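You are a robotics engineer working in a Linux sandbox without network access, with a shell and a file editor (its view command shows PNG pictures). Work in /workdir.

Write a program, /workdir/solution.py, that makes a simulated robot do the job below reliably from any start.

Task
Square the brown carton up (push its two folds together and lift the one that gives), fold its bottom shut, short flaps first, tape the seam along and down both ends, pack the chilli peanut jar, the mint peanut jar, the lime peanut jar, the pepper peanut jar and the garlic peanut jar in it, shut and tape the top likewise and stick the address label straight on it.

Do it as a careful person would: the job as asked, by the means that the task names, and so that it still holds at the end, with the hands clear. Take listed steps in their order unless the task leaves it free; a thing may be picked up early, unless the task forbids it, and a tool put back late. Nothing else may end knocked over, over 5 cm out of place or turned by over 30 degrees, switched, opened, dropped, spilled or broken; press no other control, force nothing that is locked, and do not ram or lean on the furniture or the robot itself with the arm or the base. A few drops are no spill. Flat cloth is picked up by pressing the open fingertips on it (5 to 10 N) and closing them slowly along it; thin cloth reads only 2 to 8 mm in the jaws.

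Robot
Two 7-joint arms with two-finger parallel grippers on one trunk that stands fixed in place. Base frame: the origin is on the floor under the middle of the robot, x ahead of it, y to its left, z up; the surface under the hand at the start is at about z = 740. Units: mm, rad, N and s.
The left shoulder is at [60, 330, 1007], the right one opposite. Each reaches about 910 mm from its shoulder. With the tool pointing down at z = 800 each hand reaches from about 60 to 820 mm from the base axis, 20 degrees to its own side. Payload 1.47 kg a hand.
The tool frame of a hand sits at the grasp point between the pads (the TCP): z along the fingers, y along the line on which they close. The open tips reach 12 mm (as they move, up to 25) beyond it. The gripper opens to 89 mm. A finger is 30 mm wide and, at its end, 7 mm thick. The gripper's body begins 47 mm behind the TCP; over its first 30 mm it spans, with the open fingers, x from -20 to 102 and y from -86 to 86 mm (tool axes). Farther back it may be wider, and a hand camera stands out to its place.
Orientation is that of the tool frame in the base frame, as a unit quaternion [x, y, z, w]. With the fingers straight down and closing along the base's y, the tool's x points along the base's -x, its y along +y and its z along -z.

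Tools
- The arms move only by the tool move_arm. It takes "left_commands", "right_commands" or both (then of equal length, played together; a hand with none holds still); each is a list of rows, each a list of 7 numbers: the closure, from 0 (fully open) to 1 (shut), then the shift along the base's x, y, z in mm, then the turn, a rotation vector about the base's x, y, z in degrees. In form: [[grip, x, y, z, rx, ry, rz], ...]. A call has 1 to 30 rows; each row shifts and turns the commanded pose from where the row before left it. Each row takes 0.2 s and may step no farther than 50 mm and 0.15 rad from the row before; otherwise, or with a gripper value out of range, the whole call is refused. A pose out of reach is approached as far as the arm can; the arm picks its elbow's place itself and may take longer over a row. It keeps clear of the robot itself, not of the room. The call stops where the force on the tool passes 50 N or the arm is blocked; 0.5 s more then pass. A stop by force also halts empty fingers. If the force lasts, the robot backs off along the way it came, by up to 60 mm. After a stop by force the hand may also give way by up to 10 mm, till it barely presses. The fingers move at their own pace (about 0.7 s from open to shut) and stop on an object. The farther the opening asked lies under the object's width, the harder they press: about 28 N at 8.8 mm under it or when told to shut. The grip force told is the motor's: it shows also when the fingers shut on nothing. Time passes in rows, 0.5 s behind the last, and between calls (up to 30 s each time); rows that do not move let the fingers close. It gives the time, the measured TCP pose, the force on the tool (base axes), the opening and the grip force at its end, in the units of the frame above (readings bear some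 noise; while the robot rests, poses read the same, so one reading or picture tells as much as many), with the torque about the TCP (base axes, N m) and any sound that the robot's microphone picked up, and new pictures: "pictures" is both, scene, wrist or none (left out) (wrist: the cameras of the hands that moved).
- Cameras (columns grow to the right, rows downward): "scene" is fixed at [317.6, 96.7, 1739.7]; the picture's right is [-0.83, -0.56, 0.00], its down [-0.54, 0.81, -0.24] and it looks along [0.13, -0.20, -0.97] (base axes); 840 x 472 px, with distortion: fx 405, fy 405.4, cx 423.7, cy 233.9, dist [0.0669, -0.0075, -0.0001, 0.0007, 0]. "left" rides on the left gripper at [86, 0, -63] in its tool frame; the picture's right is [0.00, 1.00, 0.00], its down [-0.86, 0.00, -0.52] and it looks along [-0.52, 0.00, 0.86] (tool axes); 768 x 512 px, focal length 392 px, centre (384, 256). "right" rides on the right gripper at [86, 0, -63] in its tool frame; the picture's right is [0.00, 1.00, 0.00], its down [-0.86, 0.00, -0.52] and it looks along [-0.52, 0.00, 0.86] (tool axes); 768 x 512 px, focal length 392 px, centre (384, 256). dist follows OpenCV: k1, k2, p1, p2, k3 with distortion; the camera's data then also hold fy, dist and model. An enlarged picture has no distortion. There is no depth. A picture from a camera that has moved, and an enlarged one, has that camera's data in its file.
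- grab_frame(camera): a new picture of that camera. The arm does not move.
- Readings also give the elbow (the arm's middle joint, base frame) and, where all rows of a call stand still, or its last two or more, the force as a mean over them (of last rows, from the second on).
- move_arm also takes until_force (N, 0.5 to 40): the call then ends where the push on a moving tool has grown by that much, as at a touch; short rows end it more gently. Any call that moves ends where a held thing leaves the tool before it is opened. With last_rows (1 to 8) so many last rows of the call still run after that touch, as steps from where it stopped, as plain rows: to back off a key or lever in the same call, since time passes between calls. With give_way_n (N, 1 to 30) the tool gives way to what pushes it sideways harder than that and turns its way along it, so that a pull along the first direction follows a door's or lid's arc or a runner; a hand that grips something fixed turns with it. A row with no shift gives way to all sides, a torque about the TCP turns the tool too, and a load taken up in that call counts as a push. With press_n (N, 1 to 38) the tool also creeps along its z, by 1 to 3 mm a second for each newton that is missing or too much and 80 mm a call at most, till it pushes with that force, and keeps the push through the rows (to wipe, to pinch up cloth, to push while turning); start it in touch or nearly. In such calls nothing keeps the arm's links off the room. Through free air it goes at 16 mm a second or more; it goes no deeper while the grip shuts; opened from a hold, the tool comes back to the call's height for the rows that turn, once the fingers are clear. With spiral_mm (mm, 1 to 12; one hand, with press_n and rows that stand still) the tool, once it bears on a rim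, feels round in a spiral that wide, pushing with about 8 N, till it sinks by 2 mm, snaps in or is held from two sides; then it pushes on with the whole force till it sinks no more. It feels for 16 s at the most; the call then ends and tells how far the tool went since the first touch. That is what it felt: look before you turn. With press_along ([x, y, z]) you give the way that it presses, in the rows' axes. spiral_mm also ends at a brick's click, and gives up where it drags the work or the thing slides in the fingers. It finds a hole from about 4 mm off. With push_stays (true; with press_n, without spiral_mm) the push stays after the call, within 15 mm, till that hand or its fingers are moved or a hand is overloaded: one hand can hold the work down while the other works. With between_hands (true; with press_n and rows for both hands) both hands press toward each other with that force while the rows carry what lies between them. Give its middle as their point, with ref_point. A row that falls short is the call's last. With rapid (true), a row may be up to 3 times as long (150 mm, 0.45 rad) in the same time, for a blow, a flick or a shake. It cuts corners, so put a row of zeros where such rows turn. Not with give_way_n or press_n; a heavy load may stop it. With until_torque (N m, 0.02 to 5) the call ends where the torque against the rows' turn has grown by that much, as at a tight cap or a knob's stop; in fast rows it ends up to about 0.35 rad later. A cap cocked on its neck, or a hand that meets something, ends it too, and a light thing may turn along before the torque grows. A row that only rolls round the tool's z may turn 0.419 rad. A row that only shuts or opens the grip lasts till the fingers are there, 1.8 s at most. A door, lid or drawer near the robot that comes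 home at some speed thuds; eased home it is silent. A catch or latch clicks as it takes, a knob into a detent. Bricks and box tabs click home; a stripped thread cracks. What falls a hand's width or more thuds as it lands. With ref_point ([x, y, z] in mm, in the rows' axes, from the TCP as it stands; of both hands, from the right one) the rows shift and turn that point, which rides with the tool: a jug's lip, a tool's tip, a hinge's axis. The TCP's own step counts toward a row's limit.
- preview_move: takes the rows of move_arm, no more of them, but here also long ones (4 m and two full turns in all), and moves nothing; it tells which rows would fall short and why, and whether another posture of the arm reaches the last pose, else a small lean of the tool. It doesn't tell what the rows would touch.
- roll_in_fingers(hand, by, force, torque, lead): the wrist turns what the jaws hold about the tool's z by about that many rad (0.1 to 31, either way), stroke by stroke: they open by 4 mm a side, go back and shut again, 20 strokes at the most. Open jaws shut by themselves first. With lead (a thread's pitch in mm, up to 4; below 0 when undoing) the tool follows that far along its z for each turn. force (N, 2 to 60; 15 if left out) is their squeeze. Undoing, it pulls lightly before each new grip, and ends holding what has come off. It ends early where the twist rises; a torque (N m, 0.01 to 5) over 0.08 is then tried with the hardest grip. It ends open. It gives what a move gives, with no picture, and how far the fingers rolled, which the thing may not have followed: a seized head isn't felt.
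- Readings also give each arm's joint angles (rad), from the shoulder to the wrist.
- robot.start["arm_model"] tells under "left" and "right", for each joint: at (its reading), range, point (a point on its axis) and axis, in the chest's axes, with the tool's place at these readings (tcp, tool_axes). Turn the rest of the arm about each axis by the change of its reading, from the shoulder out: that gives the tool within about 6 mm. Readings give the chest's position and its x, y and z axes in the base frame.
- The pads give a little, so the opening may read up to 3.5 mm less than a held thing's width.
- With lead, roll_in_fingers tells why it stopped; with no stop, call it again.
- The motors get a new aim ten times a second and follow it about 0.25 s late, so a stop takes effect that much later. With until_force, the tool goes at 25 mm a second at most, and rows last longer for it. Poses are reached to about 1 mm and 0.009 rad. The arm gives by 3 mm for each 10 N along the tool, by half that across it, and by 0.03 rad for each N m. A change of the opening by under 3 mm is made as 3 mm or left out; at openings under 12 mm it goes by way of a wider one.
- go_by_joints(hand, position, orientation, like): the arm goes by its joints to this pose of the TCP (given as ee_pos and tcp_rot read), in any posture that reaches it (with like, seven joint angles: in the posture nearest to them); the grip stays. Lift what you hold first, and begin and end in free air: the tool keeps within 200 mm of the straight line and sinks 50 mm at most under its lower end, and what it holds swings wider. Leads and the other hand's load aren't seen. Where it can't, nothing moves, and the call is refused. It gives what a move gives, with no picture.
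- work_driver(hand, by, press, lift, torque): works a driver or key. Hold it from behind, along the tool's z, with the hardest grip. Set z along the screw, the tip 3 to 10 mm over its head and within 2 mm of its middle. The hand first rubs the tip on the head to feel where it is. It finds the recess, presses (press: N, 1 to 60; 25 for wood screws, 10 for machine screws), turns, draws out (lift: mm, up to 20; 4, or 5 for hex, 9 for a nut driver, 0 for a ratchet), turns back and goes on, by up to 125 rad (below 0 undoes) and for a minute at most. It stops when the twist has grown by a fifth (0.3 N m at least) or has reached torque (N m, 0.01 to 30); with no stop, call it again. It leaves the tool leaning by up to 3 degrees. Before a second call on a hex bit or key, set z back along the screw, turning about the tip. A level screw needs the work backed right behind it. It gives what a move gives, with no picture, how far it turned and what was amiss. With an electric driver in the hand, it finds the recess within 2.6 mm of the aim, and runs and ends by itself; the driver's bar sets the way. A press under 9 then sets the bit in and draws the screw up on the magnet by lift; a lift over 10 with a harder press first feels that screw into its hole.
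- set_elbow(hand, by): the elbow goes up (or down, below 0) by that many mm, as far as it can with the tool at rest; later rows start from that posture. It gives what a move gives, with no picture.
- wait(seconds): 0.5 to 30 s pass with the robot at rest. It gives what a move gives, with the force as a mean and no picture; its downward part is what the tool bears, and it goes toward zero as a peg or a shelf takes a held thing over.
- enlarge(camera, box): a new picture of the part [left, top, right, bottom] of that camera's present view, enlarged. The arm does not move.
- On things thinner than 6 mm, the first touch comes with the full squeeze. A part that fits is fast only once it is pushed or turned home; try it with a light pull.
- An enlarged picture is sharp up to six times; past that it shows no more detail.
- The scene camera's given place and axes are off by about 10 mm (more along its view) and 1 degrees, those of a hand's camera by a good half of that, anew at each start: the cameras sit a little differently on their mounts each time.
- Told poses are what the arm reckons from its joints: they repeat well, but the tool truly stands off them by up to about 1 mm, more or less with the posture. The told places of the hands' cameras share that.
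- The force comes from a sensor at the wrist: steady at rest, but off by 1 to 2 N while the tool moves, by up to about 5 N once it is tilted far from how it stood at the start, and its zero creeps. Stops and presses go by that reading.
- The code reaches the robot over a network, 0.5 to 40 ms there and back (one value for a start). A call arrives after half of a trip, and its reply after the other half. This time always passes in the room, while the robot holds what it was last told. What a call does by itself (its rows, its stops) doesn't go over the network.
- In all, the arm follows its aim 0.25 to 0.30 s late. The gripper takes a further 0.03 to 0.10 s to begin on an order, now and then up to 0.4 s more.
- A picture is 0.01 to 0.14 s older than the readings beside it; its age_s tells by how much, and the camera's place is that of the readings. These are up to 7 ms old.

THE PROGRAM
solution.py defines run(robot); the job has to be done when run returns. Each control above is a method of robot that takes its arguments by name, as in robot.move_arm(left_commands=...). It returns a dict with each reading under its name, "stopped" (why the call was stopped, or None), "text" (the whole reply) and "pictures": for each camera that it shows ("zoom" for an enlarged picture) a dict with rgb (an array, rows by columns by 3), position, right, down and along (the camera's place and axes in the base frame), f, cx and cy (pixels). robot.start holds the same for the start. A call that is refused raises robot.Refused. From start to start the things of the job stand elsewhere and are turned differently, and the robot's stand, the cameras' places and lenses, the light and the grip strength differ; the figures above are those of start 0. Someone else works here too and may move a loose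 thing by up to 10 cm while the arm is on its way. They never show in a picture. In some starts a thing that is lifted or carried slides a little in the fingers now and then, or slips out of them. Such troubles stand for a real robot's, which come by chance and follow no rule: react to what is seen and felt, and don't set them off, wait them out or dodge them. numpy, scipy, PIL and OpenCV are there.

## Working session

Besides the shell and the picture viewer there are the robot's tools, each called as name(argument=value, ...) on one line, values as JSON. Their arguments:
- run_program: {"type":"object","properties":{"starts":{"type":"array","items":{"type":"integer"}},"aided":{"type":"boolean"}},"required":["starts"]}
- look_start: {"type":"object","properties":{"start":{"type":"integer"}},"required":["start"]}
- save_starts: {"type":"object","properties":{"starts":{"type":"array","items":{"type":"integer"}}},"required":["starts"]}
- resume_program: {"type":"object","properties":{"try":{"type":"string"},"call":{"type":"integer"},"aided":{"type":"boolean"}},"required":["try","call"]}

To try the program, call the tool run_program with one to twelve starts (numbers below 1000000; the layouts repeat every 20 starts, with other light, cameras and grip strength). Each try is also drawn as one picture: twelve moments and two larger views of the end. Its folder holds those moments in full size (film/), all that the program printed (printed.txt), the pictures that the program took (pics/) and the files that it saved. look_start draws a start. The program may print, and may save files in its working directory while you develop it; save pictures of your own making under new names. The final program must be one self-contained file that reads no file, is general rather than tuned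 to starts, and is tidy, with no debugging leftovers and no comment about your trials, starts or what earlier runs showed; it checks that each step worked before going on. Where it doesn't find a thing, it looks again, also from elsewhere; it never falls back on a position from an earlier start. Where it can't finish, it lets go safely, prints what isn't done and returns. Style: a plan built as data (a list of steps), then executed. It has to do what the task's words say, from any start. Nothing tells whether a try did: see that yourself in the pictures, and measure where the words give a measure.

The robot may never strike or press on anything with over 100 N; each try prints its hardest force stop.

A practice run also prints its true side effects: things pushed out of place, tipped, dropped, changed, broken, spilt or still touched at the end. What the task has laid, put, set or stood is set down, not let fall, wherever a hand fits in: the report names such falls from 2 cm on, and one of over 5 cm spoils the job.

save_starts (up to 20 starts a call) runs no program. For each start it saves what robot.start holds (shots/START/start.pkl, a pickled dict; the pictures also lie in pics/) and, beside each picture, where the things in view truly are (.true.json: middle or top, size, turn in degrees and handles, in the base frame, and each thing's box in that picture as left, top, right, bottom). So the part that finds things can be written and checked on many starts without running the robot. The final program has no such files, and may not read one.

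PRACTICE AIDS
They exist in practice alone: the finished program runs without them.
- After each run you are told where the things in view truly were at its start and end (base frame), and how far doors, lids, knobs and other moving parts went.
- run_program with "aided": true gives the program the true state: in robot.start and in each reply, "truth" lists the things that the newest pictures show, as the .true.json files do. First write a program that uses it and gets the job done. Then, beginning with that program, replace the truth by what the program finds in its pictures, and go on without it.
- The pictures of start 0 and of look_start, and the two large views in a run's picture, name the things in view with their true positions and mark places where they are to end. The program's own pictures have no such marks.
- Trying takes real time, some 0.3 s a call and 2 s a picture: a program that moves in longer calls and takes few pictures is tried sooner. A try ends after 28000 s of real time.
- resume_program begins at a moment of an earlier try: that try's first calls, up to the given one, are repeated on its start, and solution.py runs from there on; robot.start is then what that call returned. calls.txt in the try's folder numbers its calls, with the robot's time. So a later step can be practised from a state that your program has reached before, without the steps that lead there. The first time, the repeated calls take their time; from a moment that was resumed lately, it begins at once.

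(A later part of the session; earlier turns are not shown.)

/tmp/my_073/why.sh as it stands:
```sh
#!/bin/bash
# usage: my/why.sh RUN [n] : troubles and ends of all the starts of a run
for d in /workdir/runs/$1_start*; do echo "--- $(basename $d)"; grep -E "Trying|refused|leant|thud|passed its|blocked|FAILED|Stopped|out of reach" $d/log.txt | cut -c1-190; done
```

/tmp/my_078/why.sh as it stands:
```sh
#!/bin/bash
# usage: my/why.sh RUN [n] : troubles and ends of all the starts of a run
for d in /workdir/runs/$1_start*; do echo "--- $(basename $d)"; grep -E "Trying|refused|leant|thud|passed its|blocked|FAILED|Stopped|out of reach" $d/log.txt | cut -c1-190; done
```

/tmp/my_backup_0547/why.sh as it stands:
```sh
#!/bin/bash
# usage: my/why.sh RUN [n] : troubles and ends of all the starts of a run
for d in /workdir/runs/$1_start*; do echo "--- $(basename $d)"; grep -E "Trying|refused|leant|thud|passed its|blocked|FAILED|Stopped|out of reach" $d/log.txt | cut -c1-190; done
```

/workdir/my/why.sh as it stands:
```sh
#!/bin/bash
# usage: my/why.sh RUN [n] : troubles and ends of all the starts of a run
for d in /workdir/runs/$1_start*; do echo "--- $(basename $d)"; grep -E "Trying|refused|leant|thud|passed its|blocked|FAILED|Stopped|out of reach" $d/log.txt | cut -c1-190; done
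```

run_program(starts=[19,23,25,31,40,44,47,33,21,49], aided=true)

```text
start 19: the program ran to its end; ended at 856 s after 455 calls; force stops 0; side effects: none; picture: runs/084_start19/film.png
truly, at the start (base frame, mm): brown carton middle [475.0, -125.0, 742.0], turned -90.0 degrees; chilli peanut jar middle [373.0, 166.0, 788.0], turned -99.0 degrees; brown carton inside top [430.0, -125.0, 838.0], turned -90.0 degrees; mint peanut jar middle [419.0, 74.0, 788.0], turned -90.0 degrees; lime peanut jar middle [465.0, 166.0, 788.0], turned -81.0 degrees; pepper peanut jar middle [511.0, 74.0, 788.0], turned -99.0 degrees; garlic peanut jar middle [557.0, 166.0, 788.0], turned -90.0 degrees; address label middle [669.0, 85.0, 815.0], turned -90.0 degrees; brown carton left bottom flap middle [380.0, -105.0, 749.0], turned to 0.0 degrees (shut 90.0, open 0.0); brown carton front bottom flap middle [376.0, -125.0, 742.0], turned to 0.0 degrees (shut 90.0, open 0.0); jar board middle [465.0, 120.0, 745.0], turned -90.0 degrees; brown carton left wall middle [475.0, -105.0, 749.0], turned to 2.0 degrees (shut 90.0, open 0.0); brown carton back bottom flap middle [376.0, -315.0, 752.0], turned to 0.0 degrees (shut 90.0, open 0.0); brown carton left top flap middle [570.0, -105.0, 749.0], turned to 0.0 degrees (shut 90.0, open 0.0); brown carton back wall middle [475.0, -315.0, 752.0], turned to 178.0 degrees (shut 90.0, open 0.0); brown carton front top flap middle [574.0, -125.0, 742.0], turned to 0.0 degrees (shut 90.0, open 0.0)
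truly, at the end (base frame, mm): brown carton middle [448.0, -221.0, 792.0], turned 137.0 degrees; address label middle [482.0, -180.0, 845.0], turned -133.0 degrees; brown carton front top flap middle [481.0, -185.0, 843.0], turned to 90.2 degrees (shut 90.0, open 0.0); brown carton left top flap middle [561.0, -195.0, 839.0], turned to 89.9 degrees (shut 90.0, open 0.0); brown carton back top flap middle [543.0, -110.0, 843.0], turned to 90.2 degrees (shut 90.0, open 0.0); brown carton right top flap middle [463.0, -100.0, 839.0], turned to 89.9 degrees (shut 90.0, open 0.0); brown carton right wall middle [426.0, -68.0, 792.0], turned to 88.1 degrees (shut 90.0, open 0.0); brown carton left wall middle [598.0, -227.0, 792.0], turned to 88.1 degrees (shut 90.0, open 0.0); brown carton back wall middle [575.0, -74.0, 792.0], turned to 91.9 degrees (shut 90.0, open 0.0); jar board middle [465.0, 120.0, 745.0], turned -90.0 degrees; label feeder middle [695.0, 85.0, 777.0], turned -90.0 degrees; leaflet middle [845.0, -220.0, 873.0], turned -90.0 degrees; red tape gun middle [510.0, -538.0, 769.0], turned -1.0 degrees
truly, parts that move: brown carton left bottom flap turns from 90 (shut) to 0 (open) degrees: 0 at the start, -0.3 to 90 on the way, 89.8 at the end; brown carton front bottom flap turns from 90 (shut) to 0 (open) degrees: 0 at the start, -10.7 to 90.3 on the way, 90 at the end; brown carton left wall turns from 90 (shut) to 0 (open) degrees: 2 at the start, 2 to 128.1 on the way, 88.1 at the end; brown carton back bottom flap turns from 90 (shut) to 0 (open) degrees: 0 at the start, -10.8 to 90.3 on the way, 90 at the end; brown carton left top flap turns from 90 (shut) to 0 (open) degrees: 0 at the start, -0.1 to 91.3 on the way, 89.9 at the end; brown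 carton back wall turns from 90 (shut) to 0 (open) degrees: 178 at the start, 51.9 to 178 on the way, 91.9 at the end; brown carton front top flap turns from 90 (shut) to 0 (open) degrees: 0 at the start, -1.1 to 90.3 on the way, 90.2 at the end; brown carton back top flap turns from 90 (shut) to 0 (open) degrees: 0 at the start, 0 to 90.3 on the way, 90.2 at the end

start 23: the program ran to its end; ended at 813 s after 418 calls; force stops 0; side effects: none; picture: runs/084_start23/film.png
truly, at the start (base frame, mm): brown carton middle [448.0, -146.0, 742.0], turned -100.0 degrees; chilli peanut jar middle [373.0, 166.0, 788.0], turned -99.0 degrees; brown carton inside top [404.0, -138.0, 838.0], turned -100.0 degrees; mint peanut jar middle [419.0, 74.0, 788.0], turned -90.0 degrees; lime peanut jar middle [465.0, 166.0, 788.0], turned -81.0 degrees; pepper peanut jar middle [511.0, 74.0, 788.0], turned -99.0 degrees; garlic peanut jar middle [557.0, 166.0, 788.0], turned -90.0 degrees; address label middle [683.0, 87.0, 815.0], turned -87.0 degrees; brown carton left wall middle [452.0, -127.0, 749.0], turned to 2.0 degrees (shut 90.0, open 0.0); brown carton left bottom flap middle [358.0, -110.0, 749.0], turned to 0.0 degrees (shut 90.0, open 0.0); brown carton left top flap middle [545.0, -144.0, 749.0], turned to 0.0 degrees (shut 90.0, open 0.0); jar board middle [465.0, 120.0, 745.0], turned -90.0 degrees; brown carton front bottom flap middle [351.0, -129.0, 742.0], turned to 0.0 degrees (shut 90.0, open 0.0); brown carton front top flap middle [545.0, -164.0, 742.0], turned to 0.0 degrees (shut 90.0, open 0.0); brown carton back wall middle [414.0, -333.0, 752.0], turned to 178.0 degrees (shut 90.0, open 0.0); brown carton back bottom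 flap middle [317.0, -315.0, 752.0], turned to 0.0 degrees (shut 90.0, open 0.0)
truly, at the end (base frame, mm): brown carton middle [447.0, -222.0, 792.0], turned 137.0 degrees; address label middle [480.0, -180.0, 845.0], turned -133.0 degrees; brown carton front top flap middle [480.0, -187.0, 843.0], turned to 90.2 degrees (shut 90.0, open 0.0); brown carton left top flap middle [560.0, -198.0, 839.0], turned to 89.9 degrees (shut 90.0, open 0.0); brown carton back top flap middle [542.0, -112.0, 843.0], turned to 90.2 degrees (shut 90.0, open 0.0); brown carton right top flap middle [462.0, -101.0, 839.0], turned to 89.9 degrees (shut 90.0, open 0.0); brown carton right wall middle [426.0, -69.0, 792.0], turned to 88.0 degrees (shut 90.0, open 0.0); brown carton left wall middle [596.0, -229.0, 792.0], turned to 88.0 degrees (shut 90.0, open 0.0); brown carton back wall middle [575.0, -77.0, 792.0], turned to 92.0 degrees (shut 90.0, open 0.0); jar board middle [465.0, 120.0, 745.0], turned -90.0 degrees; label feeder middle [709.0, 89.0, 777.0], turned -87.0 degrees; leaflet middle [833.0, -225.0, 873.0], turned -88.0 degrees; red tape gun middle [504.0, -548.0, 769.0], turned -15.0 degrees
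truly, parts that move: brown carton left wall turns from 90 (shut) to 0 (open) degrees: 2 at the start, 2 to 128 on the way, 88 at the end; brown carton left bottom flap turns from 90 (shut) to 0 (open) degrees: 0 at the start, -0.3 to 90 on the way, 89.8 at the end; brown carton left top flap turns from 90 (shut) to 0 (open) degrees: 0 at the start, -0.1 to 91.2 on the way, 89.9 at the end; brown carton front bottom flap turns from 90 (shut) to 0 (open) degrees: 0 at the start, -5.3 to 90.3 on the way, 90 at the end; brown carton front top flap turns from 90 (shut) to 0 (open) degrees: 0 at the start, -0.6 to 90.3 on the way, 90.2 at the end; brown carton back wall turns from 90 (shut) to 0 (open) degrees: 178 at the start, 52 to 178 on the way, 92 at the end; brown carton back bottom flap turns from 90 (shut) to 0 (open) degrees: 0 at the start, -4.8 to 90.3 on the way, 90 at the end; brown carton back top flap turns from 90 (shut) to 0 (open) degrees: 0 at the start, 0 to 90.3 on the way, 90.2 at the end

start 25: the program ran to its end; ended at 882 s after 475 calls; force stops 0; side effects: none; picture: runs/084_start25/film.png
truly, at the start (base frame, mm): brown carton middle [506.0, -149.0, 742.0], turned -85.0 degrees; chilli peanut jar middle [363.0, 168.0, 788.0], turned -98.0 degrees; brown carton inside top [462.0, -153.0, 838.0], turned -85.0 degrees; mint peanut jar middle [411.0, 77.0, 788.0], turned -89.0 degrees; lime peanut jar middle [455.0, 171.0, 788.0], turned -80.0 degrees; pepper peanut jar middle [503.0, 80.0, 788.0], turned -98.0 degrees; garlic peanut jar middle [547.0, 173.0, 788.0], turned -89.0 degrees; address label middle [696.0, 90.0, 815.0], turned -98.0 degrees; brown carton left bottom flap middle [410.0, -137.0,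 749.0], turned to 0.0 degrees (shut 90.0, open 0.0); brown carton front bottom flap middle [408.0, -158.0, 742.0], turned to 0.0 degrees (shut 90.0, open 0.0); jar board middle [456.0, 125.0, 745.0], turned -89.0 degrees; brown carton left wall middle [505.0, -129.0, 749.0], turned to 2.0 degrees (shut 90.0, open 0.0); brown carton back bottom flap middle [424.0, -347.0, 752.0], turned to 0.0 degrees (shut 90.0, open 0.0); brown carton left top flap middle [599.0, -121.0, 749.0], turned to 0.0 degrees (shut 90.0, open 0.0); brown carton front top flap middle [605.0, -141.0, 742.0], turned to 0.0 degrees (shut 90.0, open 0.0); brown carton back wall middle [522.0, -339.0, 752.0], turned to 178.0 degrees (shut 90.0, open 0.0)
truly, at the end (base frame, mm): brown carton middle [449.0, -222.0, 792.0], turned 138.0 degrees; address label middle [482.0, -183.0, 845.0], turned -133.0 degrees; brown carton front top flap middle [481.0, -187.0, 843.0], turned to 90.2 degrees (shut 90.0, open 0.0); brown carton left top flap middle [562.0, -196.0, 839.0], turned to 89.9 degrees (shut 90.0, open 0.0); brown carton back top flap middle [542.0, -111.0, 843.0], turned to 90.1 degrees (shut 90.0, open 0.0); brown carton right top flap middle [462.0, -101.0, 839.0], turned to 89.9 degrees (shut 90.0, open 0.0); brown carton right wall middle [425.0, -70.0, 792.0], turned to 88.0 degrees (shut 90.0, open 0.0); brown carton left wall middle [598.0, -227.0, 792.0], turned to 88.0 degrees (shut 90.0, open 0.0); brown carton back wall middle [575.0, -75.0, 792.0], turned to 92.0 degrees (shut 90.0, open 0.0); jar board middle [456.0, 125.0, 745.0], turned -89.0 degrees; label feeder middle [722.0, 86.0, 777.0], turned -98.0 degrees; leaflet middle [826.0, -260.0, 873.0], turned -101.0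 degrees; red tape gun middle [465.0, -530.0, 769.0], turned 4.0 degrees
truly, parts that move: brown carton left bottom flap turns from 90 (shut) to 0 (open) degrees: 0 at the start, -0.3 to 90 on the way, 89.8 at the end; brown carton front bottom flap turns from 90 (shut) to 0 (open) degrees: 0 at the start, -4 to 90.3 on the way, 90 at the end; brown carton left wall turns from 90 (shut) to 0 (open) degrees: 2 at the start, 2 to 128.2 on the way, 88 at the end; brown carton back bottom flap turns from 90 (shut) to 0 (open) degrees: 0 at the start, -3.8 to 90.3 on the way, 90 at the end; brown carton left top flap turns from 90 (shut) to 0 (open) degrees: 0 at the start, -0.6 to 90.9 on the way, 89.9 at the end; brown carton front top flap turns from 90 (shut) to 0 (open) degrees: 0 at the start, -0.1 to 90.3 on the way, 90.2 at the end; brown carton back wall turns from 90 (shut) to 0 (open) degrees: 178 at the start, 51.8 to 178 on the way, 92 at the end; brown carton back top flap turns from 90 (shut) to 0 (open) degrees: 0 at the start, 0 to 90.3 on the way, 90.1 at the end

start 31: the program ran to its end; ended at 810 s after 421 calls; force stops 0; side effects: none; picture: runs/084_start31/film.png
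truly, at the start (base frame, mm): brown carton middle [483.0, -135.0, 742.0], turned -77.0 degrees; chilli peanut jar middle [364.0, 183.0, 788.0], turned -106.0 degrees; brown carton inside top [439.0, -145.0, 838.0], turned -77.0 degrees; mint peanut jar middle [399.0, 86.0, 788.0], turned -97.0 degrees; lime peanut jar middle [456.0, 172.0, 788.0], turned -88.0 degrees; pepper peanut jar middle [490.0, 75.0, 788.0], turned -106.0 degrees; garlic peanut jar middle [547.0, 160.0, 788.0], turned -97.0 degrees; address label middle [702.0, 68.0, 815.0], turned -87.0 degrees; brown carton left bottom flap middle [386.0, -137.0, 749.0], turned to 0.0 degrees (shut 90.0, open 0.0); brown carton front bottom flap middle [387.0, -157.0, 742.0], turned to 0.0 degrees (shut 90.0, open 0.0); brown carton left wall middle [479.0, -116.0, 749.0], turned to 2.0 degrees (shut 90.0, open 0.0); jar board middle [450.0, 126.0, 745.0], turned -97.0 degrees; brown carton left top flap middle [571.0, -95.0, 749.0], turned to 0.0 degrees (shut 90.0, open 0.0); brown carton front top flap middle [579.0, -114.0, 742.0], turned to 0.0 degrees (shut 90.0, open 0.0); brown carton back bottom flap middle [428.0, -342.0, 752.0], turned to 0.0 degrees (shut 90.0, open 0.0); brown carton back wall middle [525.0, -321.0, 752.0], turned to 178.0 degrees (shut 90.0, open 0.0)
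truly, at the end (base frame, mm): brown carton middle [447.0, -220.0, 792.0], turned 137.0 degrees; address label middle [482.0, -182.0, 845.0], turned -133.0 degrees; brown carton front top flap middle [480.0, -185.0, 843.0], turned to 90.2 degrees (shut 90.0, open 0.0); brown carton left top flap middle [560.0, -196.0, 839.0], turned to 89.9 degrees (shut 90.0, open 0.0); brown carton back top flap middle [542.0, -110.0, 843.0], turned to 90.2 degrees (shut 90.0, open 0.0); brown carton right top flap middle [462.0, -99.0, 839.0], turned to 89.9 degrees (shut 90.0, open 0.0); brown carton right wall middle [426.0, -67.0, 792.0], turned to 88.1 degrees (shut 90.0, open 0.0); brown carton left wall middle [596.0, -228.0, 792.0], turned to 88.1 degrees (shut 90.0, open 0.0); brown carton back wall middle [575.0, -75.0, 792.0], turned to 91.9 degrees (shut 90.0, open 0.0); jar board middle [450.0, 126.0, 745.0], turned -97.0 degrees; label feeder middle [728.0, 69.0, 777.0], turned -87.0 degrees; red tape gun middle [481.0, -540.0, 769.0], turned 2.0 degrees; leaflet middle [883.0, -246.0, 873.0], turned -93.0 degrees
truly, parts that move: brown carton left bottom flap turns from 90 (shut) to 0 (open) degrees: 0 at the start, -0.4 to 90 on the way, 89.8 at the end; brown carton front bottom flap turns from 90 (shut) to 0 (open) degrees: 0 at the start, -10.7 to 90.3 on the way, 90 at the end; brown carton left wall turns from 90 (shut) to 0 (open) degrees: 2 at the start, 2 to 128.2 on the way, 88.1 at the end; brown carton left top flap turns from 90 (shut) to 0 (open) degrees: 0 at the start, -0.5 to 92 on the way, 89.9 at the end; brown carton front top flap turns from 90 (shut) to 0 (open) degrees: 0 at the start, -1.1 to 90.3 on the way, 90.2 at the end; brown carton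 back bottom flap turns from 90 (shut) to 0 (open) degrees: 0 at the start, -10.8 to 90.3 on the way, 90 at the end; brown carton back wall turns from 90 (shut) to 0 (open) degrees: 178 at the start, 51.8 to 178 on the way, 91.9 at the end; brown carton back top flap turns from 90 (shut) to 0 (open) degrees: 0 at the start, 0 to 90.3 on the way, 90.2 at the end

start 40: the program ran to its end; ended at 815 s after 431 calls; force stops 0; side effects: none; picture: runs/084_start40/film.png
truly, at the start (base frame, mm): brown carton middle [465.0, -140.0, 742.0], turned -89.0 degrees; chilli peanut jar middle [385.0, 168.0, 788.0], turned -102.0 degrees; brown carton inside top [421.0, -140.0, 838.0], turned -89.0 degrees; mint peanut jar middle [426.0, 73.0, 788.0], turned -93.0 degrees; lime peanut jar middle [477.0, 163.0, 788.0], turned -84.0 degrees; pepper peanut jar middle [518.0, 69.0, 788.0], turned -102.0 degrees; garlic peanut jar middle [568.0, 158.0, 788.0], turned -93.0 degrees; address label middle [688.0, 84.0, 815.0], turned -83.0 degrees; brown carton left wall middle [465.0, -120.0, 749.0], turned to 2.0 degrees (shut 90.0, open 0.0); brown carton left bottom flap middle [370.0, -121.0, 749.0], turned to 0.0 degrees (shut 90.0, open 0.0); brown carton front bottom flap middle [366.0, -141.0, 742.0], turned to 0.0 degrees (shut 90.0, open 0.0); brown carton left top flap middle [560.0, -118.0, 749.0], turned to 0.0 degrees (shut 90.0, open 0.0); brown carton back wall middle [468.0, -330.0, 752.0], turned to 178.0 degrees (shut 90.0, open 0.0); brown carton front top flap middle [564.0, -139.0, 742.0], turned to 0.0 degrees (shut 90.0, open 0.0); brown carton back bottom flap middle [369.0, -331.0, 752.0], turned to 0.0 degrees (shut 90.0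, open 0.0); jar board middle [474.0, 117.0, 745.0], turned -93.0 degrees
truly, at the end (base frame, mm): brown carton middle [448.0, -221.0, 792.0], turned 137.0 degrees; address label middle [480.0, -181.0, 845.0], turned -133.0 degrees; brown carton front top flap middle [481.0, -186.0, 843.0], turned to 90.2 degrees (shut 90.0, open 0.0); brown carton left top flap middle [561.0, -196.0, 839.0], turned to 89.9 degrees (shut 90.0, open 0.0); brown carton back top flap middle [543.0, -111.0, 843.0], turned to 90.2 degrees (shut 90.0, open 0.0); brown carton right top flap middle [463.0, -101.0, 839.0], turned to 89.9 degrees (shut 90.0, open 0.0); brown carton right wall middle [426.0, -69.0, 792.0], turned to 88.0 degrees (shut 90.0, open 0.0); brown carton left wall middle [598.0, -228.0, 792.0], turned to 88.0 degrees (shut 90.0, open 0.0); brown carton back wall middle [575.0, -75.0, 792.0], turned to 92.0 degrees (shut 90.0, open 0.0); jar board middle [474.0, 117.0, 745.0], turned -93.0 degrees; label feeder middle [714.0, 87.0, 777.0], turned -83.0 degrees; leaflet middle [836.0, -247.0, 873.0], turned -99.0 degrees; red tape gun middle [480.0, -518.0, 769.0], turned -12.0 degrees
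truly, parts that move: brown carton left wall turns from 90 (shut) to 0 (open) degrees: 2 at the start, 2 to 128.3 on the way, 88 at the end; brown carton left bottom flap turns from 90 (shut) to 0 (open) degrees: 0 at the start, 0 to 90 on the way, 89.8 at the end; brown carton front bottom flap turns from 90 (shut) to 0 (open) degrees: 0 at the start, -7 to 90.3 on the way, 90 at the end; brown carton left top flap turns from 90 (shut) to 0 (open) degrees: 0 at the start, -0.3 to 90.5 on the way, 89.9 at the end; brown carton back wall turns from 90 (shut) to 0 (open) degrees: 178 at the start, 51.7 to 178 on the way, 92 at the end; brown carton front top flap turns from 90 (shut) to 0 (open) degrees: 0 at the start, 0 to 90.3 on the way, 90.2 at the end; brown carton back bottom flap turns from 90 (shut) to 0 (open) degrees: 0 at the start, -6.9 to 90.3 on the way, 90 at the end; brown carton back top flap turns from 90 (shut) to 0 (open) degrees: 0 at the start, 0 to 90.3 on the way, 90.2 at the end

start 44: the program ran to its end; ended at 808 s after 415 calls; force stops 0; side effects: none; picture: runs/084_start44/film.png
truly, at the start (base frame, mm): brown carton middle [490.0, -135.0, 742.0], turned -79.0 degrees; chilli peanut jar middle [372.0, 177.0, 788.0], turned -105.0 degrees; brown carton inside top [446.0, -143.0, 838.0], turned -79.0 degrees; mint peanut jar middle [409.0, 81.0, 788.0], turned -96.0 degrees; lime peanut jar middle [464.0, 168.0, 788.0], turned -87.0 degrees; pepper peanut jar middle [501.0, 72.0, 788.0], turned -105.0 degrees; garlic peanut jar middle [556.0, 159.0, 788.0], turned -96.0 degrees; address label middle [681.0, 124.0, 815.0], turned -91.0 degrees; brown carton left bottom flap middle [393.0, -133.0, 749.0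], turned to 0.0 degrees (shut 90.0, open 0.0); brown carton front bottom flap middle [393.0, -154.0, 742.0], turned to 0.0 degrees (shut 90.0, open 0.0); brown carton left wall middle [486.0, -115.0, 749.0], turned to 2.0 degrees (shut 90.0, open 0.0); brown carton left top flap middle [579.0, -98.0, 749.0], turned to 0.0 degrees (shut 90.0, open 0.0); jar board middle [459.0, 122.0, 745.0], turned -96.0 degrees; brown carton front top flap middle [587.0, -117.0, 742.0], turned to 0.0 degrees (shut 90.0, open 0.0); brown carton back bottom flap middle [428.0, -340.0, 752.0], turned to 0.0 degrees (shut 90.0, open 0.0); brown carton back wall middle [525.0, -322.0, 752.0], turned to 178.0 degrees (shut 90.0, open 0.0)
truly, at the end (base frame, mm): brown carton middle [449.0, -219.0, 792.0], turned 137.0 degrees; address label middle [482.0, -178.0, 845.0], turned -133.0 degrees; brown carton front top flap middle [482.0, -184.0, 843.0], turned to 90.2 degrees (shut 90.0, open 0.0); brown carton left top flap middle [562.0, -194.0, 839.0], turned to 89.9 degrees (shut 90.0, open 0.0); brown carton back top flap middle [544.0, -108.0, 843.0], turned to 90.2 degrees (shut 90.0, open 0.0); brown carton right top flap middle [464.0, -98.0, 839.0], turned to 89.9 degrees (shut 90.0, open 0.0); brown carton right wall middle [428.0, -66.0, 792.0], turned to 88.0 degrees (shut 90.0, open 0.0); brown carton left wall middle [599.0, -226.0, 792.0], turned to 88.0 degrees (shut 90.0, open 0.0); brown carton back wall middle [577.0, -73.0, 792.0], turned to 92.0 degrees (shut 90.0, open 0.0); jar board middle [459.0, 122.0, 745.0], turned -96.0 degrees; label feeder middle [707.0, 123.0, 777.0], turned -91.0 degrees; leaflet middle [863.0, -219.0, 873.0], turned -83.0 degrees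; red tape gun middle [490.0, -516.0, 769.0], turned -23.0 degrees
truly, parts that move: brown carton left bottom flap turns from 90 (shut) to 0 (open) degrees: 0 at the start, 0 to 90 on the way, 89.8 at the end; brown carton front bottom flap turns from 90 (shut) to 0 (open) degrees: 0 at the start, -5.4 to 90.3 on the way, 90 at the end; brown carton left wall turns from 90 (shut) to 0 (open) degrees: 2 at the start, 2 to 128.5 on the way, 88 at the end; brown carton left top flap turns from 90 (shut) to 0 (open) degrees: 0 at the start, 0 to 91.5 on the way, 89.9 at the end; brown carton front top flap turns from 90 (shut) to 0 (open) degrees: 0 at the start, 0 to 90.3 on the way, 90.2 at the end; brown carton back bottom flap turns from 90 (shut) to 0 (open) degrees: 0 at the start, -4.9 to 90.3 on the way, 90 at the end; brown carton back wall turns from 90 (shut) to 0 (open) degrees: 178 at the start, 51.5 to 178 on the way, 92 at the end; brown carton right wall turns from 90 (shut) to 0 (open) degrees: 2 at the start, 2 to 94.4 on the way, 88 at the end

start 47: the program ran to its end; ended at 828 s after 438 calls; force stops 0; side effects: none; picture: runs/084_start47/film.png
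truly, at the start (base frame, mm): brown carton middle [500.0, -157.0, 742.0], turned -89.0 degrees; chilli peanut jar middle [369.0, 176.0, 788.0], turned -106.0 degrees; brown carton inside top [455.0, -158.0, 838.0], turned -89.0 degrees; mint peanut jar middle [404.0, 79.0, 788.0], turned -97.0 degrees; lime peanut jar middle [461.0, 165.0, 788.0], turned -88.0 degrees; pepper peanut jar middle [495.0, 69.0, 788.0], turned -106.0 degrees; garlic peanut jar middle [552.0, 154.0, 788.0], turned -97.0 degrees; address label middle [683.0, 86.0, 815.0], turned -84.0 degrees; brown carton left bottom flap middle [404.0, -139.0, 749.0], turned to 0.0 degrees (shut 90.0, open 0.0); brown carton left wall middle [499.0, -137.0, 749.0], turned to 2.0 degrees (shut 90.0, open 0.0); brown carton front bottom flap middle [401.0, -159.0, 742.0], turned to 0.0 degrees (shut 90.0, open 0.0); brown carton left top flap middle [594.0, -135.0, 749.0], turned to 0.0 degrees (shut 90.0, open 0.0); brown carton front top flap middle [599.0, -155.0, 742.0], turned to 0.0 degrees (shut 90.0, open 0.0); jar board middle [455.0, 120.0, 745.0], turned -97.0 degrees; brown carton back bottom flap middle [404.0, -349.0, 752.0], turned to 0.0 degrees (shut 90.0, open 0.0); brown carton back wall middle [503.0, -347.0, 752.0], turned to 178.0 degrees (shut 90.0, open 0.0)
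truly, at the end (base frame, mm): brown carton middle [449.0, -221.0, 792.0], turned 137.0 degrees; address label middle [482.0, -179.0, 845.0], turned -133.0 degrees; brown carton front top flap middle [482.0, -185.0, 843.0], turned to 90.1 degrees (shut 90.0, open 0.0); brown carton left top flap middle [562.0, -195.0, 839.0], turned to 89.9 degrees (shut 90.0, open 0.0); brown carton back top flap middle [543.0, -109.0, 843.0], turned to 90.1 degrees (shut 90.0, open 0.0); brown carton right top flap middle [463.0, -100.0, 839.0], turned to 89.9 degrees (shut 90.0, open 0.0); brown carton right wall middle [426.0, -68.0, 792.0], turned to 88.1 degrees (shut 90.0, open 0.0); brown carton left wall middle [599.0, -226.0, 792.0], turned to 88.1 degrees (shut 90.0, open 0.0); brown carton back wall middle [576.0, -74.0, 792.0], turned to 91.9 degrees (shut 90.0, open 0.0); jar board middle [455.0, 120.0, 745.0], turned -97.0 degrees; label feeder middle [709.0, 88.0, 777.0], turned -84.0 degrees; leaflet middle [854.0, -238.0, 873.0], turned -85.0 degrees; red tape gun middle [509.0, -534.0, 769.0], turned -15.0 degrees
truly, parts that move: brown carton left bottom flap turns from 90 (shut) to 0 (open) degrees: 0 at the start, 0 to 90 on the way, 89.8 at the end; brown carton left wall turns from 90 (shut) to 0 (open) degrees: 2 at the start, 2 to 128.4 on the way, 88.1 at the end; brown carton front bottom flap turns from 90 (shut) to 0 (open) degrees: 0 at the start, -4.8 to 90.3 on the way, 90 at the end; brown carton left top flap turns from 90 (shut) to 0 (open) degrees: 0 at the start, -0.7 to 90.6 on the way, 89.9 at the end; brown carton front top flap turns from 90 (shut) to 0 (open) degrees: 0 at the start, -0.2 to 90.3 on the way, 90.1 at the end; brown carton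 back bottom flap turns from 90 (shut) to 0 (open) degrees: 0 at the start, -4.2 to 90.3 on the way, 90 at the end; brown carton back wall turns from 90 (shut) to 0 (open) degrees: 178 at the start, 51.6 to 178 on the way, 91.9 at the end; brown carton back top flap turns from 90 (shut) to 0 (open) degrees: 0 at the start, 0 to 90.3 on the way, 90.1 at the end

start 33: the program ran to its end; ended at 850 s after 446 calls; force stops 0; side effects: none; picture: runs/084_start33/film.png
truly, at the start (base frame, mm): brown carton middle [463.0, -138.0, 742.0], turned -101.0 degrees; chilli peanut jar middle [377.0, 159.0, 788.0], turned -96.0 degrees; brown carton inside top [419.0, -130.0, 838.0], turned -101.0 degrees; mint peanut jar middle [428.0, 70.0, 788.0], turned -87.0 degrees; lime peanut jar middle [469.0, 164.0, 788.0], turned -78.0 degrees; pepper peanut jar middle [520.0, 75.0, 788.0], turned -96.0 degrees; garlic peanut jar middle [561.0, 169.0, 788.0], turned -87.0 degrees; address label middle [669.0, 78.0, 815.0], turned -81.0 degrees; brown carton left wall middle [466.0, -119.0, 749.0], turned to 2.0 degrees (shut 90.0, open 0.0); brown carton left bottom flap middle [373.0, -101.0, 749.0], turned to 0.0 degrees (shut 90.0, open 0.0); brown carton front bottom flap middle [366.0, -120.0, 742.0], turned to 0.0 degrees (shut 90.0, open 0.0); brown carton left top flap middle [560.0, -136.0, 749.0], turned to 0.0 degrees (shut 90.0, open 0.0); brown carton front top flap middle [560.0, -157.0, 742.0], turned to 0.0 degrees (shut 90.0, open 0.0); brown carton back wall middle [427.0, -325.0, 752.0], turned to 178.0 degrees (shut 90.0, open 0.0); brown carton back bottom flap middle [330.0, -306.0, 752.0], turned to 0.0 degrees (shut 90.0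, open 0.0); jar board middle [471.0, 118.0, 745.0], turned -87.0 degrees
truly, at the end (base frame, mm): brown carton middle [447.0, -222.0, 792.0], turned 137.0 degrees; address label middle [476.0, -182.0, 845.0], turned -133.0 degrees; brown carton front top flap middle [480.0, -187.0, 843.0], turned to 90.2 degrees (shut 90.0, open 0.0); brown carton left top flap middle [560.0, -198.0, 839.0], turned to 89.9 degrees (shut 90.0, open 0.0); brown carton back top flap middle [542.0, -112.0, 843.0], turned to 90.1 degrees (shut 90.0, open 0.0); brown carton right top flap middle [462.0, -101.0, 839.0], turned to 89.9 degrees (shut 90.0, open 0.0); brown carton right wall middle [426.0, -69.0, 792.0], turned to 88.0 degrees (shut 90.0, open 0.0); brown carton left wall middle [596.0, -229.0, 792.0], turned to 88.0 degrees (shut 90.0, open 0.0); brown carton back wall middle [575.0, -77.0, 792.0], turned to 92.0 degrees (shut 90.0, open 0.0); jar board middle [471.0, 118.0, 745.0], turned -87.0 degrees; label feeder middle [695.0, 82.0, 777.0], turned -81.0 degrees; leaflet middle [829.0, -256.0, 873.0], turned -98.0 degrees; red tape gun middle [478.0, -521.0, 769.0], turned -1.0 degrees
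truly, parts that move: brown carton left wall turns from 90 (shut) to 0 (open) degrees: 2 at the start, 2 to 128.3 on the way, 88 at the end; brown carton left bottom flap turns from 90 (shut) to 0 (open) degrees: 0 at the start, -0.1 to 90 on the way, 89.8 at the end; brown carton front bottom flap turns from 90 (shut) to 0 (open) degrees: 0 at the start, -5.7 to 90.3 on the way, 90 at the end; brown carton left top flap turns from 90 (shut) to 0 (open) degrees: 0 at the start, -0.2 to 90.7 on the way, 89.9 at the end; brown carton front top flap turns from 90 (shut) to 0 (open) degrees: 0 at the start, 0 to 90.3 on the way, 90.2 at the end; brown carton back wall turns from 90 (shut) to 0 (open) degrees: 178 at the start, 51.7 to 178 on the way, 92 at the end; brown carton back bottom flap turns from 90 (shut) to 0 (open) degrees: 0 at the start, -5.4 to 90.3 on the way, 90 at the end; brown carton back top flap turns from 90 (shut) to 0 (open) degrees: 0 at the start, 0 to 90.3 on the way, 90.1 at the end

start 21: the program ran to its end; ended at 798 s after 420 calls; force stops 0; side effects: none; picture: runs/084_start21/film.png
truly, at the start (base frame, mm): brown carton middle [506.0, -117.0, 742.0], turned -86.0 degrees; chilli peanut jar middle [387.0, 189.0, 788.0], turned -108.0 degrees; brown carton inside top [462.0, -119.0, 838.0], turned -86.0 degrees; mint peanut jar middle [418.0, 91.0, 788.0], turned -99.0 degrees; lime peanut jar middle [478.0, 175.0, 788.0], turned -90.0 degrees; pepper peanut jar middle [509.0, 77.0, 788.0], turned -108.0 degrees; garlic peanut jar middle [569.0, 161.0, 788.0], turned -99.0 degrees; address label middle [690.0, 71.0, 815.0], turned -91.0 degrees; jar board middle [471.0, 129.0, 745.0], turned -99.0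 degrees; brown carton left bottom flap middle [410.0, -103.0, 749.0], turned to 0.0 degrees (shut 90.0, open 0.0); brown carton front bottom flap middle [408.0, -123.0, 742.0], turned to 0.0 degrees (shut 90.0, open 0.0); brown carton left wall middle [505.0, -97.0, 749.0], turned to 2.0 degrees (shut 90.0, open 0.0); brown carton left top flap middle [600.0, -90.0, 749.0], turned to 0.0 degrees (shut 90.0, open 0.0); brown carton back bottom flap middle [420.0, -312.0, 752.0], turned to 0.0 degrees (shut 90.0, open 0.0); brown carton back wall middle [519.0, -306.0, 752.0], turned to 178.0 degrees (shut 90.0, open 0.0); brown carton front top flap middle [605.0, -110.0, 742.0], turned to 0.0 degrees (shut 90.0, open 0.0)
truly, at the end (base frame, mm): brown carton middle [445.0, -222.0, 792.0], turned 137.0 degrees; address label middle [477.0, -182.0, 845.0], turned -133.0 degrees; brown carton front top flap middle [478.0, -187.0, 843.0], turned to 90.2 degrees (shut 90.0, open 0.0); brown carton left top flap middle [558.0, -197.0, 839.0], turned to 89.9 degrees (shut 90.0, open 0.0); brown carton back top flap middle [539.0, -112.0, 843.0], turned to 90.2 degrees (shut 90.0, open 0.0); brown carton right top flap middle [459.0, -101.0, 839.0], turned to 89.9 degrees (shut 90.0, open 0.0); brown carton right wall middle [423.0, -69.0, 792.0], turned to 88.1 degrees (shut 90.0, open 0.0); brown carton left wall middle [594.0, -229.0, 792.0], turned to 88.1 degrees (shut 90.0, open 0.0); brown carton back wall middle [572.0, -76.0, 792.0], turned to 91.9 degrees (shut 90.0, open 0.0); jar board middle [471.0, 129.0, 745.0], turned -99.0 degrees; label feeder middle [716.0, 70.0, 777.0], turned -91.0 degrees; leaflet middle [873.0, -242.0, 873.0], turned -95.0 degrees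; red tape gun middle [489.0, -543.0, 769.0], turned -8.0 degrees
truly, parts that move: brown carton left bottom flap turns from 90 (shut) to 0 (open) degrees: 0 at the start, -0.3 to 90 on the way, 89.8 at the end; brown carton front bottom flap turns from 90 (shut) to 0 (open) degrees: 0 at the start, -4 to 90.3 on the way, 90 at the end; brown carton left wall turns from 90 (shut) to 0 (open) degrees: 2 at the start, 2 to 128.3 on the way, 88.1 at the end; brown carton left top flap turns from 90 (shut) to 0 (open) degrees: 0 at the start, -0.3 to 90.9 on the way, 89.9 at the end; brown carton back bottom flap turns from 90 (shut) to 0 (open) degrees: 0 at the start, -3.6 to 90.3 on the way, 90 at the end; brown carton back wall turns from 90 (shut) to 0 (open) degrees: 178 at the start, 51.7 to 178 on the way, 91.9 at the end; brown carton front top flap turns from 90 (shut) to 0 (open) degrees: 0 at the start, -0.9 to 90.3 on the way, 90.2 at the end; brown carton right bottom flap turns from 90 (shut) to 0 (open) degrees: -0 at the start, -0 to 90 on the way, 89.8 at the end

start 49: the program ran to its end; ended at 809 s after 424 calls; force stops 0; side effects: none; picture: runs/084_start49/film.png
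truly, at the start (base frame, mm): brown carton middle [469.0, -143.0, 742.0], turned -87.0 degrees; chilli peanut jar middle [374.0, 162.0, 788.0], turned -97.0 degrees; brown carton inside top [424.0, -145.0, 838.0], turned -87.0 degrees; mint peanut jar middle [423.0, 71.0, 788.0], turned -88.0 degrees; lime peanut jar middle [466.0, 165.0, 788.0], turned -79.0 degrees; pepper peanut jar middle [515.0, 74.0, 788.0], turned -97.0 degrees; garlic peanut jar middle [558.0, 168.0, 788.0], turned -88.0 degrees; address label middle [682.0, 132.0, 815.0], turned -108.0 degrees; jar board middle [467.0, 119.0, 745.0], turned -88.0 degrees; brown carton left bottom flap middle [373.0, -128.0, 749.0], turned to 0.0 degrees (shut 90.0, open 0.0); brown carton left wall middle [468.0, -123.0, 749.0], turned to 2.0 degrees (shut 90.0, open 0.0); brown carton front bottom flap middle [370.0, -148.0, 742.0], turned to 0.0 degrees (shut 90.0, open 0.0); brown carton left top flap middle [562.0, -118.0, 749.0], turned to 0.0 degrees (shut 90.0, open 0.0); brown carton front top flap middle [567.0, -137.0, 742.0], turned to 0.0 degrees (shut 90.0, open 0.0); label feeder middle [706.0, 125.0, 777.0], turned -108.0 degrees; brown carton back bottom flap middle [380.0, -338.0, 752.0], turned to 0.0 degrees (shut 90.0, open 0.0)
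truly, at the end (base frame, mm): brown carton middle [446.0, -221.0, 792.0], turned 137.0 degrees; address label middle [479.0, -179.0, 845.0], turned -133.0 degrees; brown carton front top flap middle [479.0, -186.0, 843.0], turned to 90.2 degrees (shut 90.0, open 0.0); brown carton left top flap middle [559.0, -196.0, 839.0], turned to 89.9 degrees (shut 90.0, open 0.0); brown carton back top flap middle [541.0, -111.0, 843.0], turned to 90.2 degrees (shut 90.0, open 0.0); brown carton right top flap middle [461.0, -100.0, 839.0], turned to 89.9 degrees (shut 90.0, open 0.0); brown carton right wall middle [425.0, -68.0, 792.0], turned to 88.0 degrees (shut 90.0, open 0.0); brown carton left wall middle [596.0, -228.0, 792.0], turned to 88.0 degrees (shut 90.0, open 0.0); brown carton back wall middle [574.0, -76.0, 792.0], turned to 92.0 degrees (shut 90.0, open 0.0); jar board middle [467.0, 119.0, 745.0], turned -88.0 degrees; label feeder middle [706.0, 125.0, 777.0], turned -108.0 degrees; leaflet middle [838.0, -217.0, 873.0], turned -76.0 degrees; red tape gun middle [504.0, -560.0, 769.0], turned 8.0 degrees
truly, parts that move: brown carton left bottom flap turns from 90 (shut) to 0 (open) degrees: 0 at the start, 0 to 90 on the way, 89.8 at the end; brown carton left wall turns from 90 (shut) to 0 (open) degrees: 2 at the start, 2 to 127.7 on the way, 88 at the end; brown carton front bottom flap turns from 90 (shut) to 0 (open) degrees: 0 at the start, -4.4 to 90.3 on the way, 90 at the end; brown carton left top flap turns from 90 (shut) to 0 (open) degrees: 0 at the start, -0.5 to 90.9 on the way, 89.9 at the end; brown carton front top flap turns from 90 (shut) to 0 (open) degrees: 0 at the start, -0.6 to 90.3 on the way, 90.2 at the end; brown carton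 back bottom flap turns from 90 (shut) to 0 (open) degrees: 0 at the start, -4.1 to 90.3 on the way, 90 at the end; brown carton back wall turns from 90 (shut) to 0 (open) degrees: 178 at the start, 52.3 to 178 on the way, 92 at the end; brown carton back top flap turns from 90 (shut) to 0 (open) degrees: 0 at the start, 0 to 90.3 on the way, 90.2 at the end
```

```bash
cd /workdir && my/why.sh 084; for d in runs/084_*; do echo $d $(tail -1 $d/printed.txt); done
```

```text
--- 084_start19
   [230 move_arm] heard: thud | stopped in row 6 (left hand): the held thing left the tool
Trying again: the chilli jar has slipped out of the fingers.
   refused it found no way there; nothing moved [0.65, 0.61, 0.45, 1.15, -0.57, 1.39, -1.71]
--- 084_start21
--- 084_start23
   refused it found no way there; nothing moved [0.65, 0.59, 0.45, 1.18, -0.56, 1.38, -1.71]
--- 084_start25
Trying again: the chilli jar has slipped out of the fingers.
Trying again: the lime jar is not between the fingers.
   [289 move_arm] heard: thud | stopped in row 7 (left hand): the held thing left the tool
Trying again: the lime jar has slipped out of the fingers.
--- 084_start31
--- 084_start33
   refused it found no way there; nothing moved [0.64, 0.59, 0.45, 1.18, -0.56, 1.37, -1.72]
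--- 084_start40
   refused it found no way there; nothing moved [0.64, 0.58, 0.45, 1.2, -0.56, 1.36, -1.72]
--- 084_start44
--- 084_start47
Trying again: the lime jar is not between the fingers.
--- 084_start49
runs/084_start19
runs/084_start21
runs/084_start23
runs/084_start25
runs/084_start31
runs/084_start33
runs/084_start40
runs/084_start44
runs/084_start47
runs/084_start49
```

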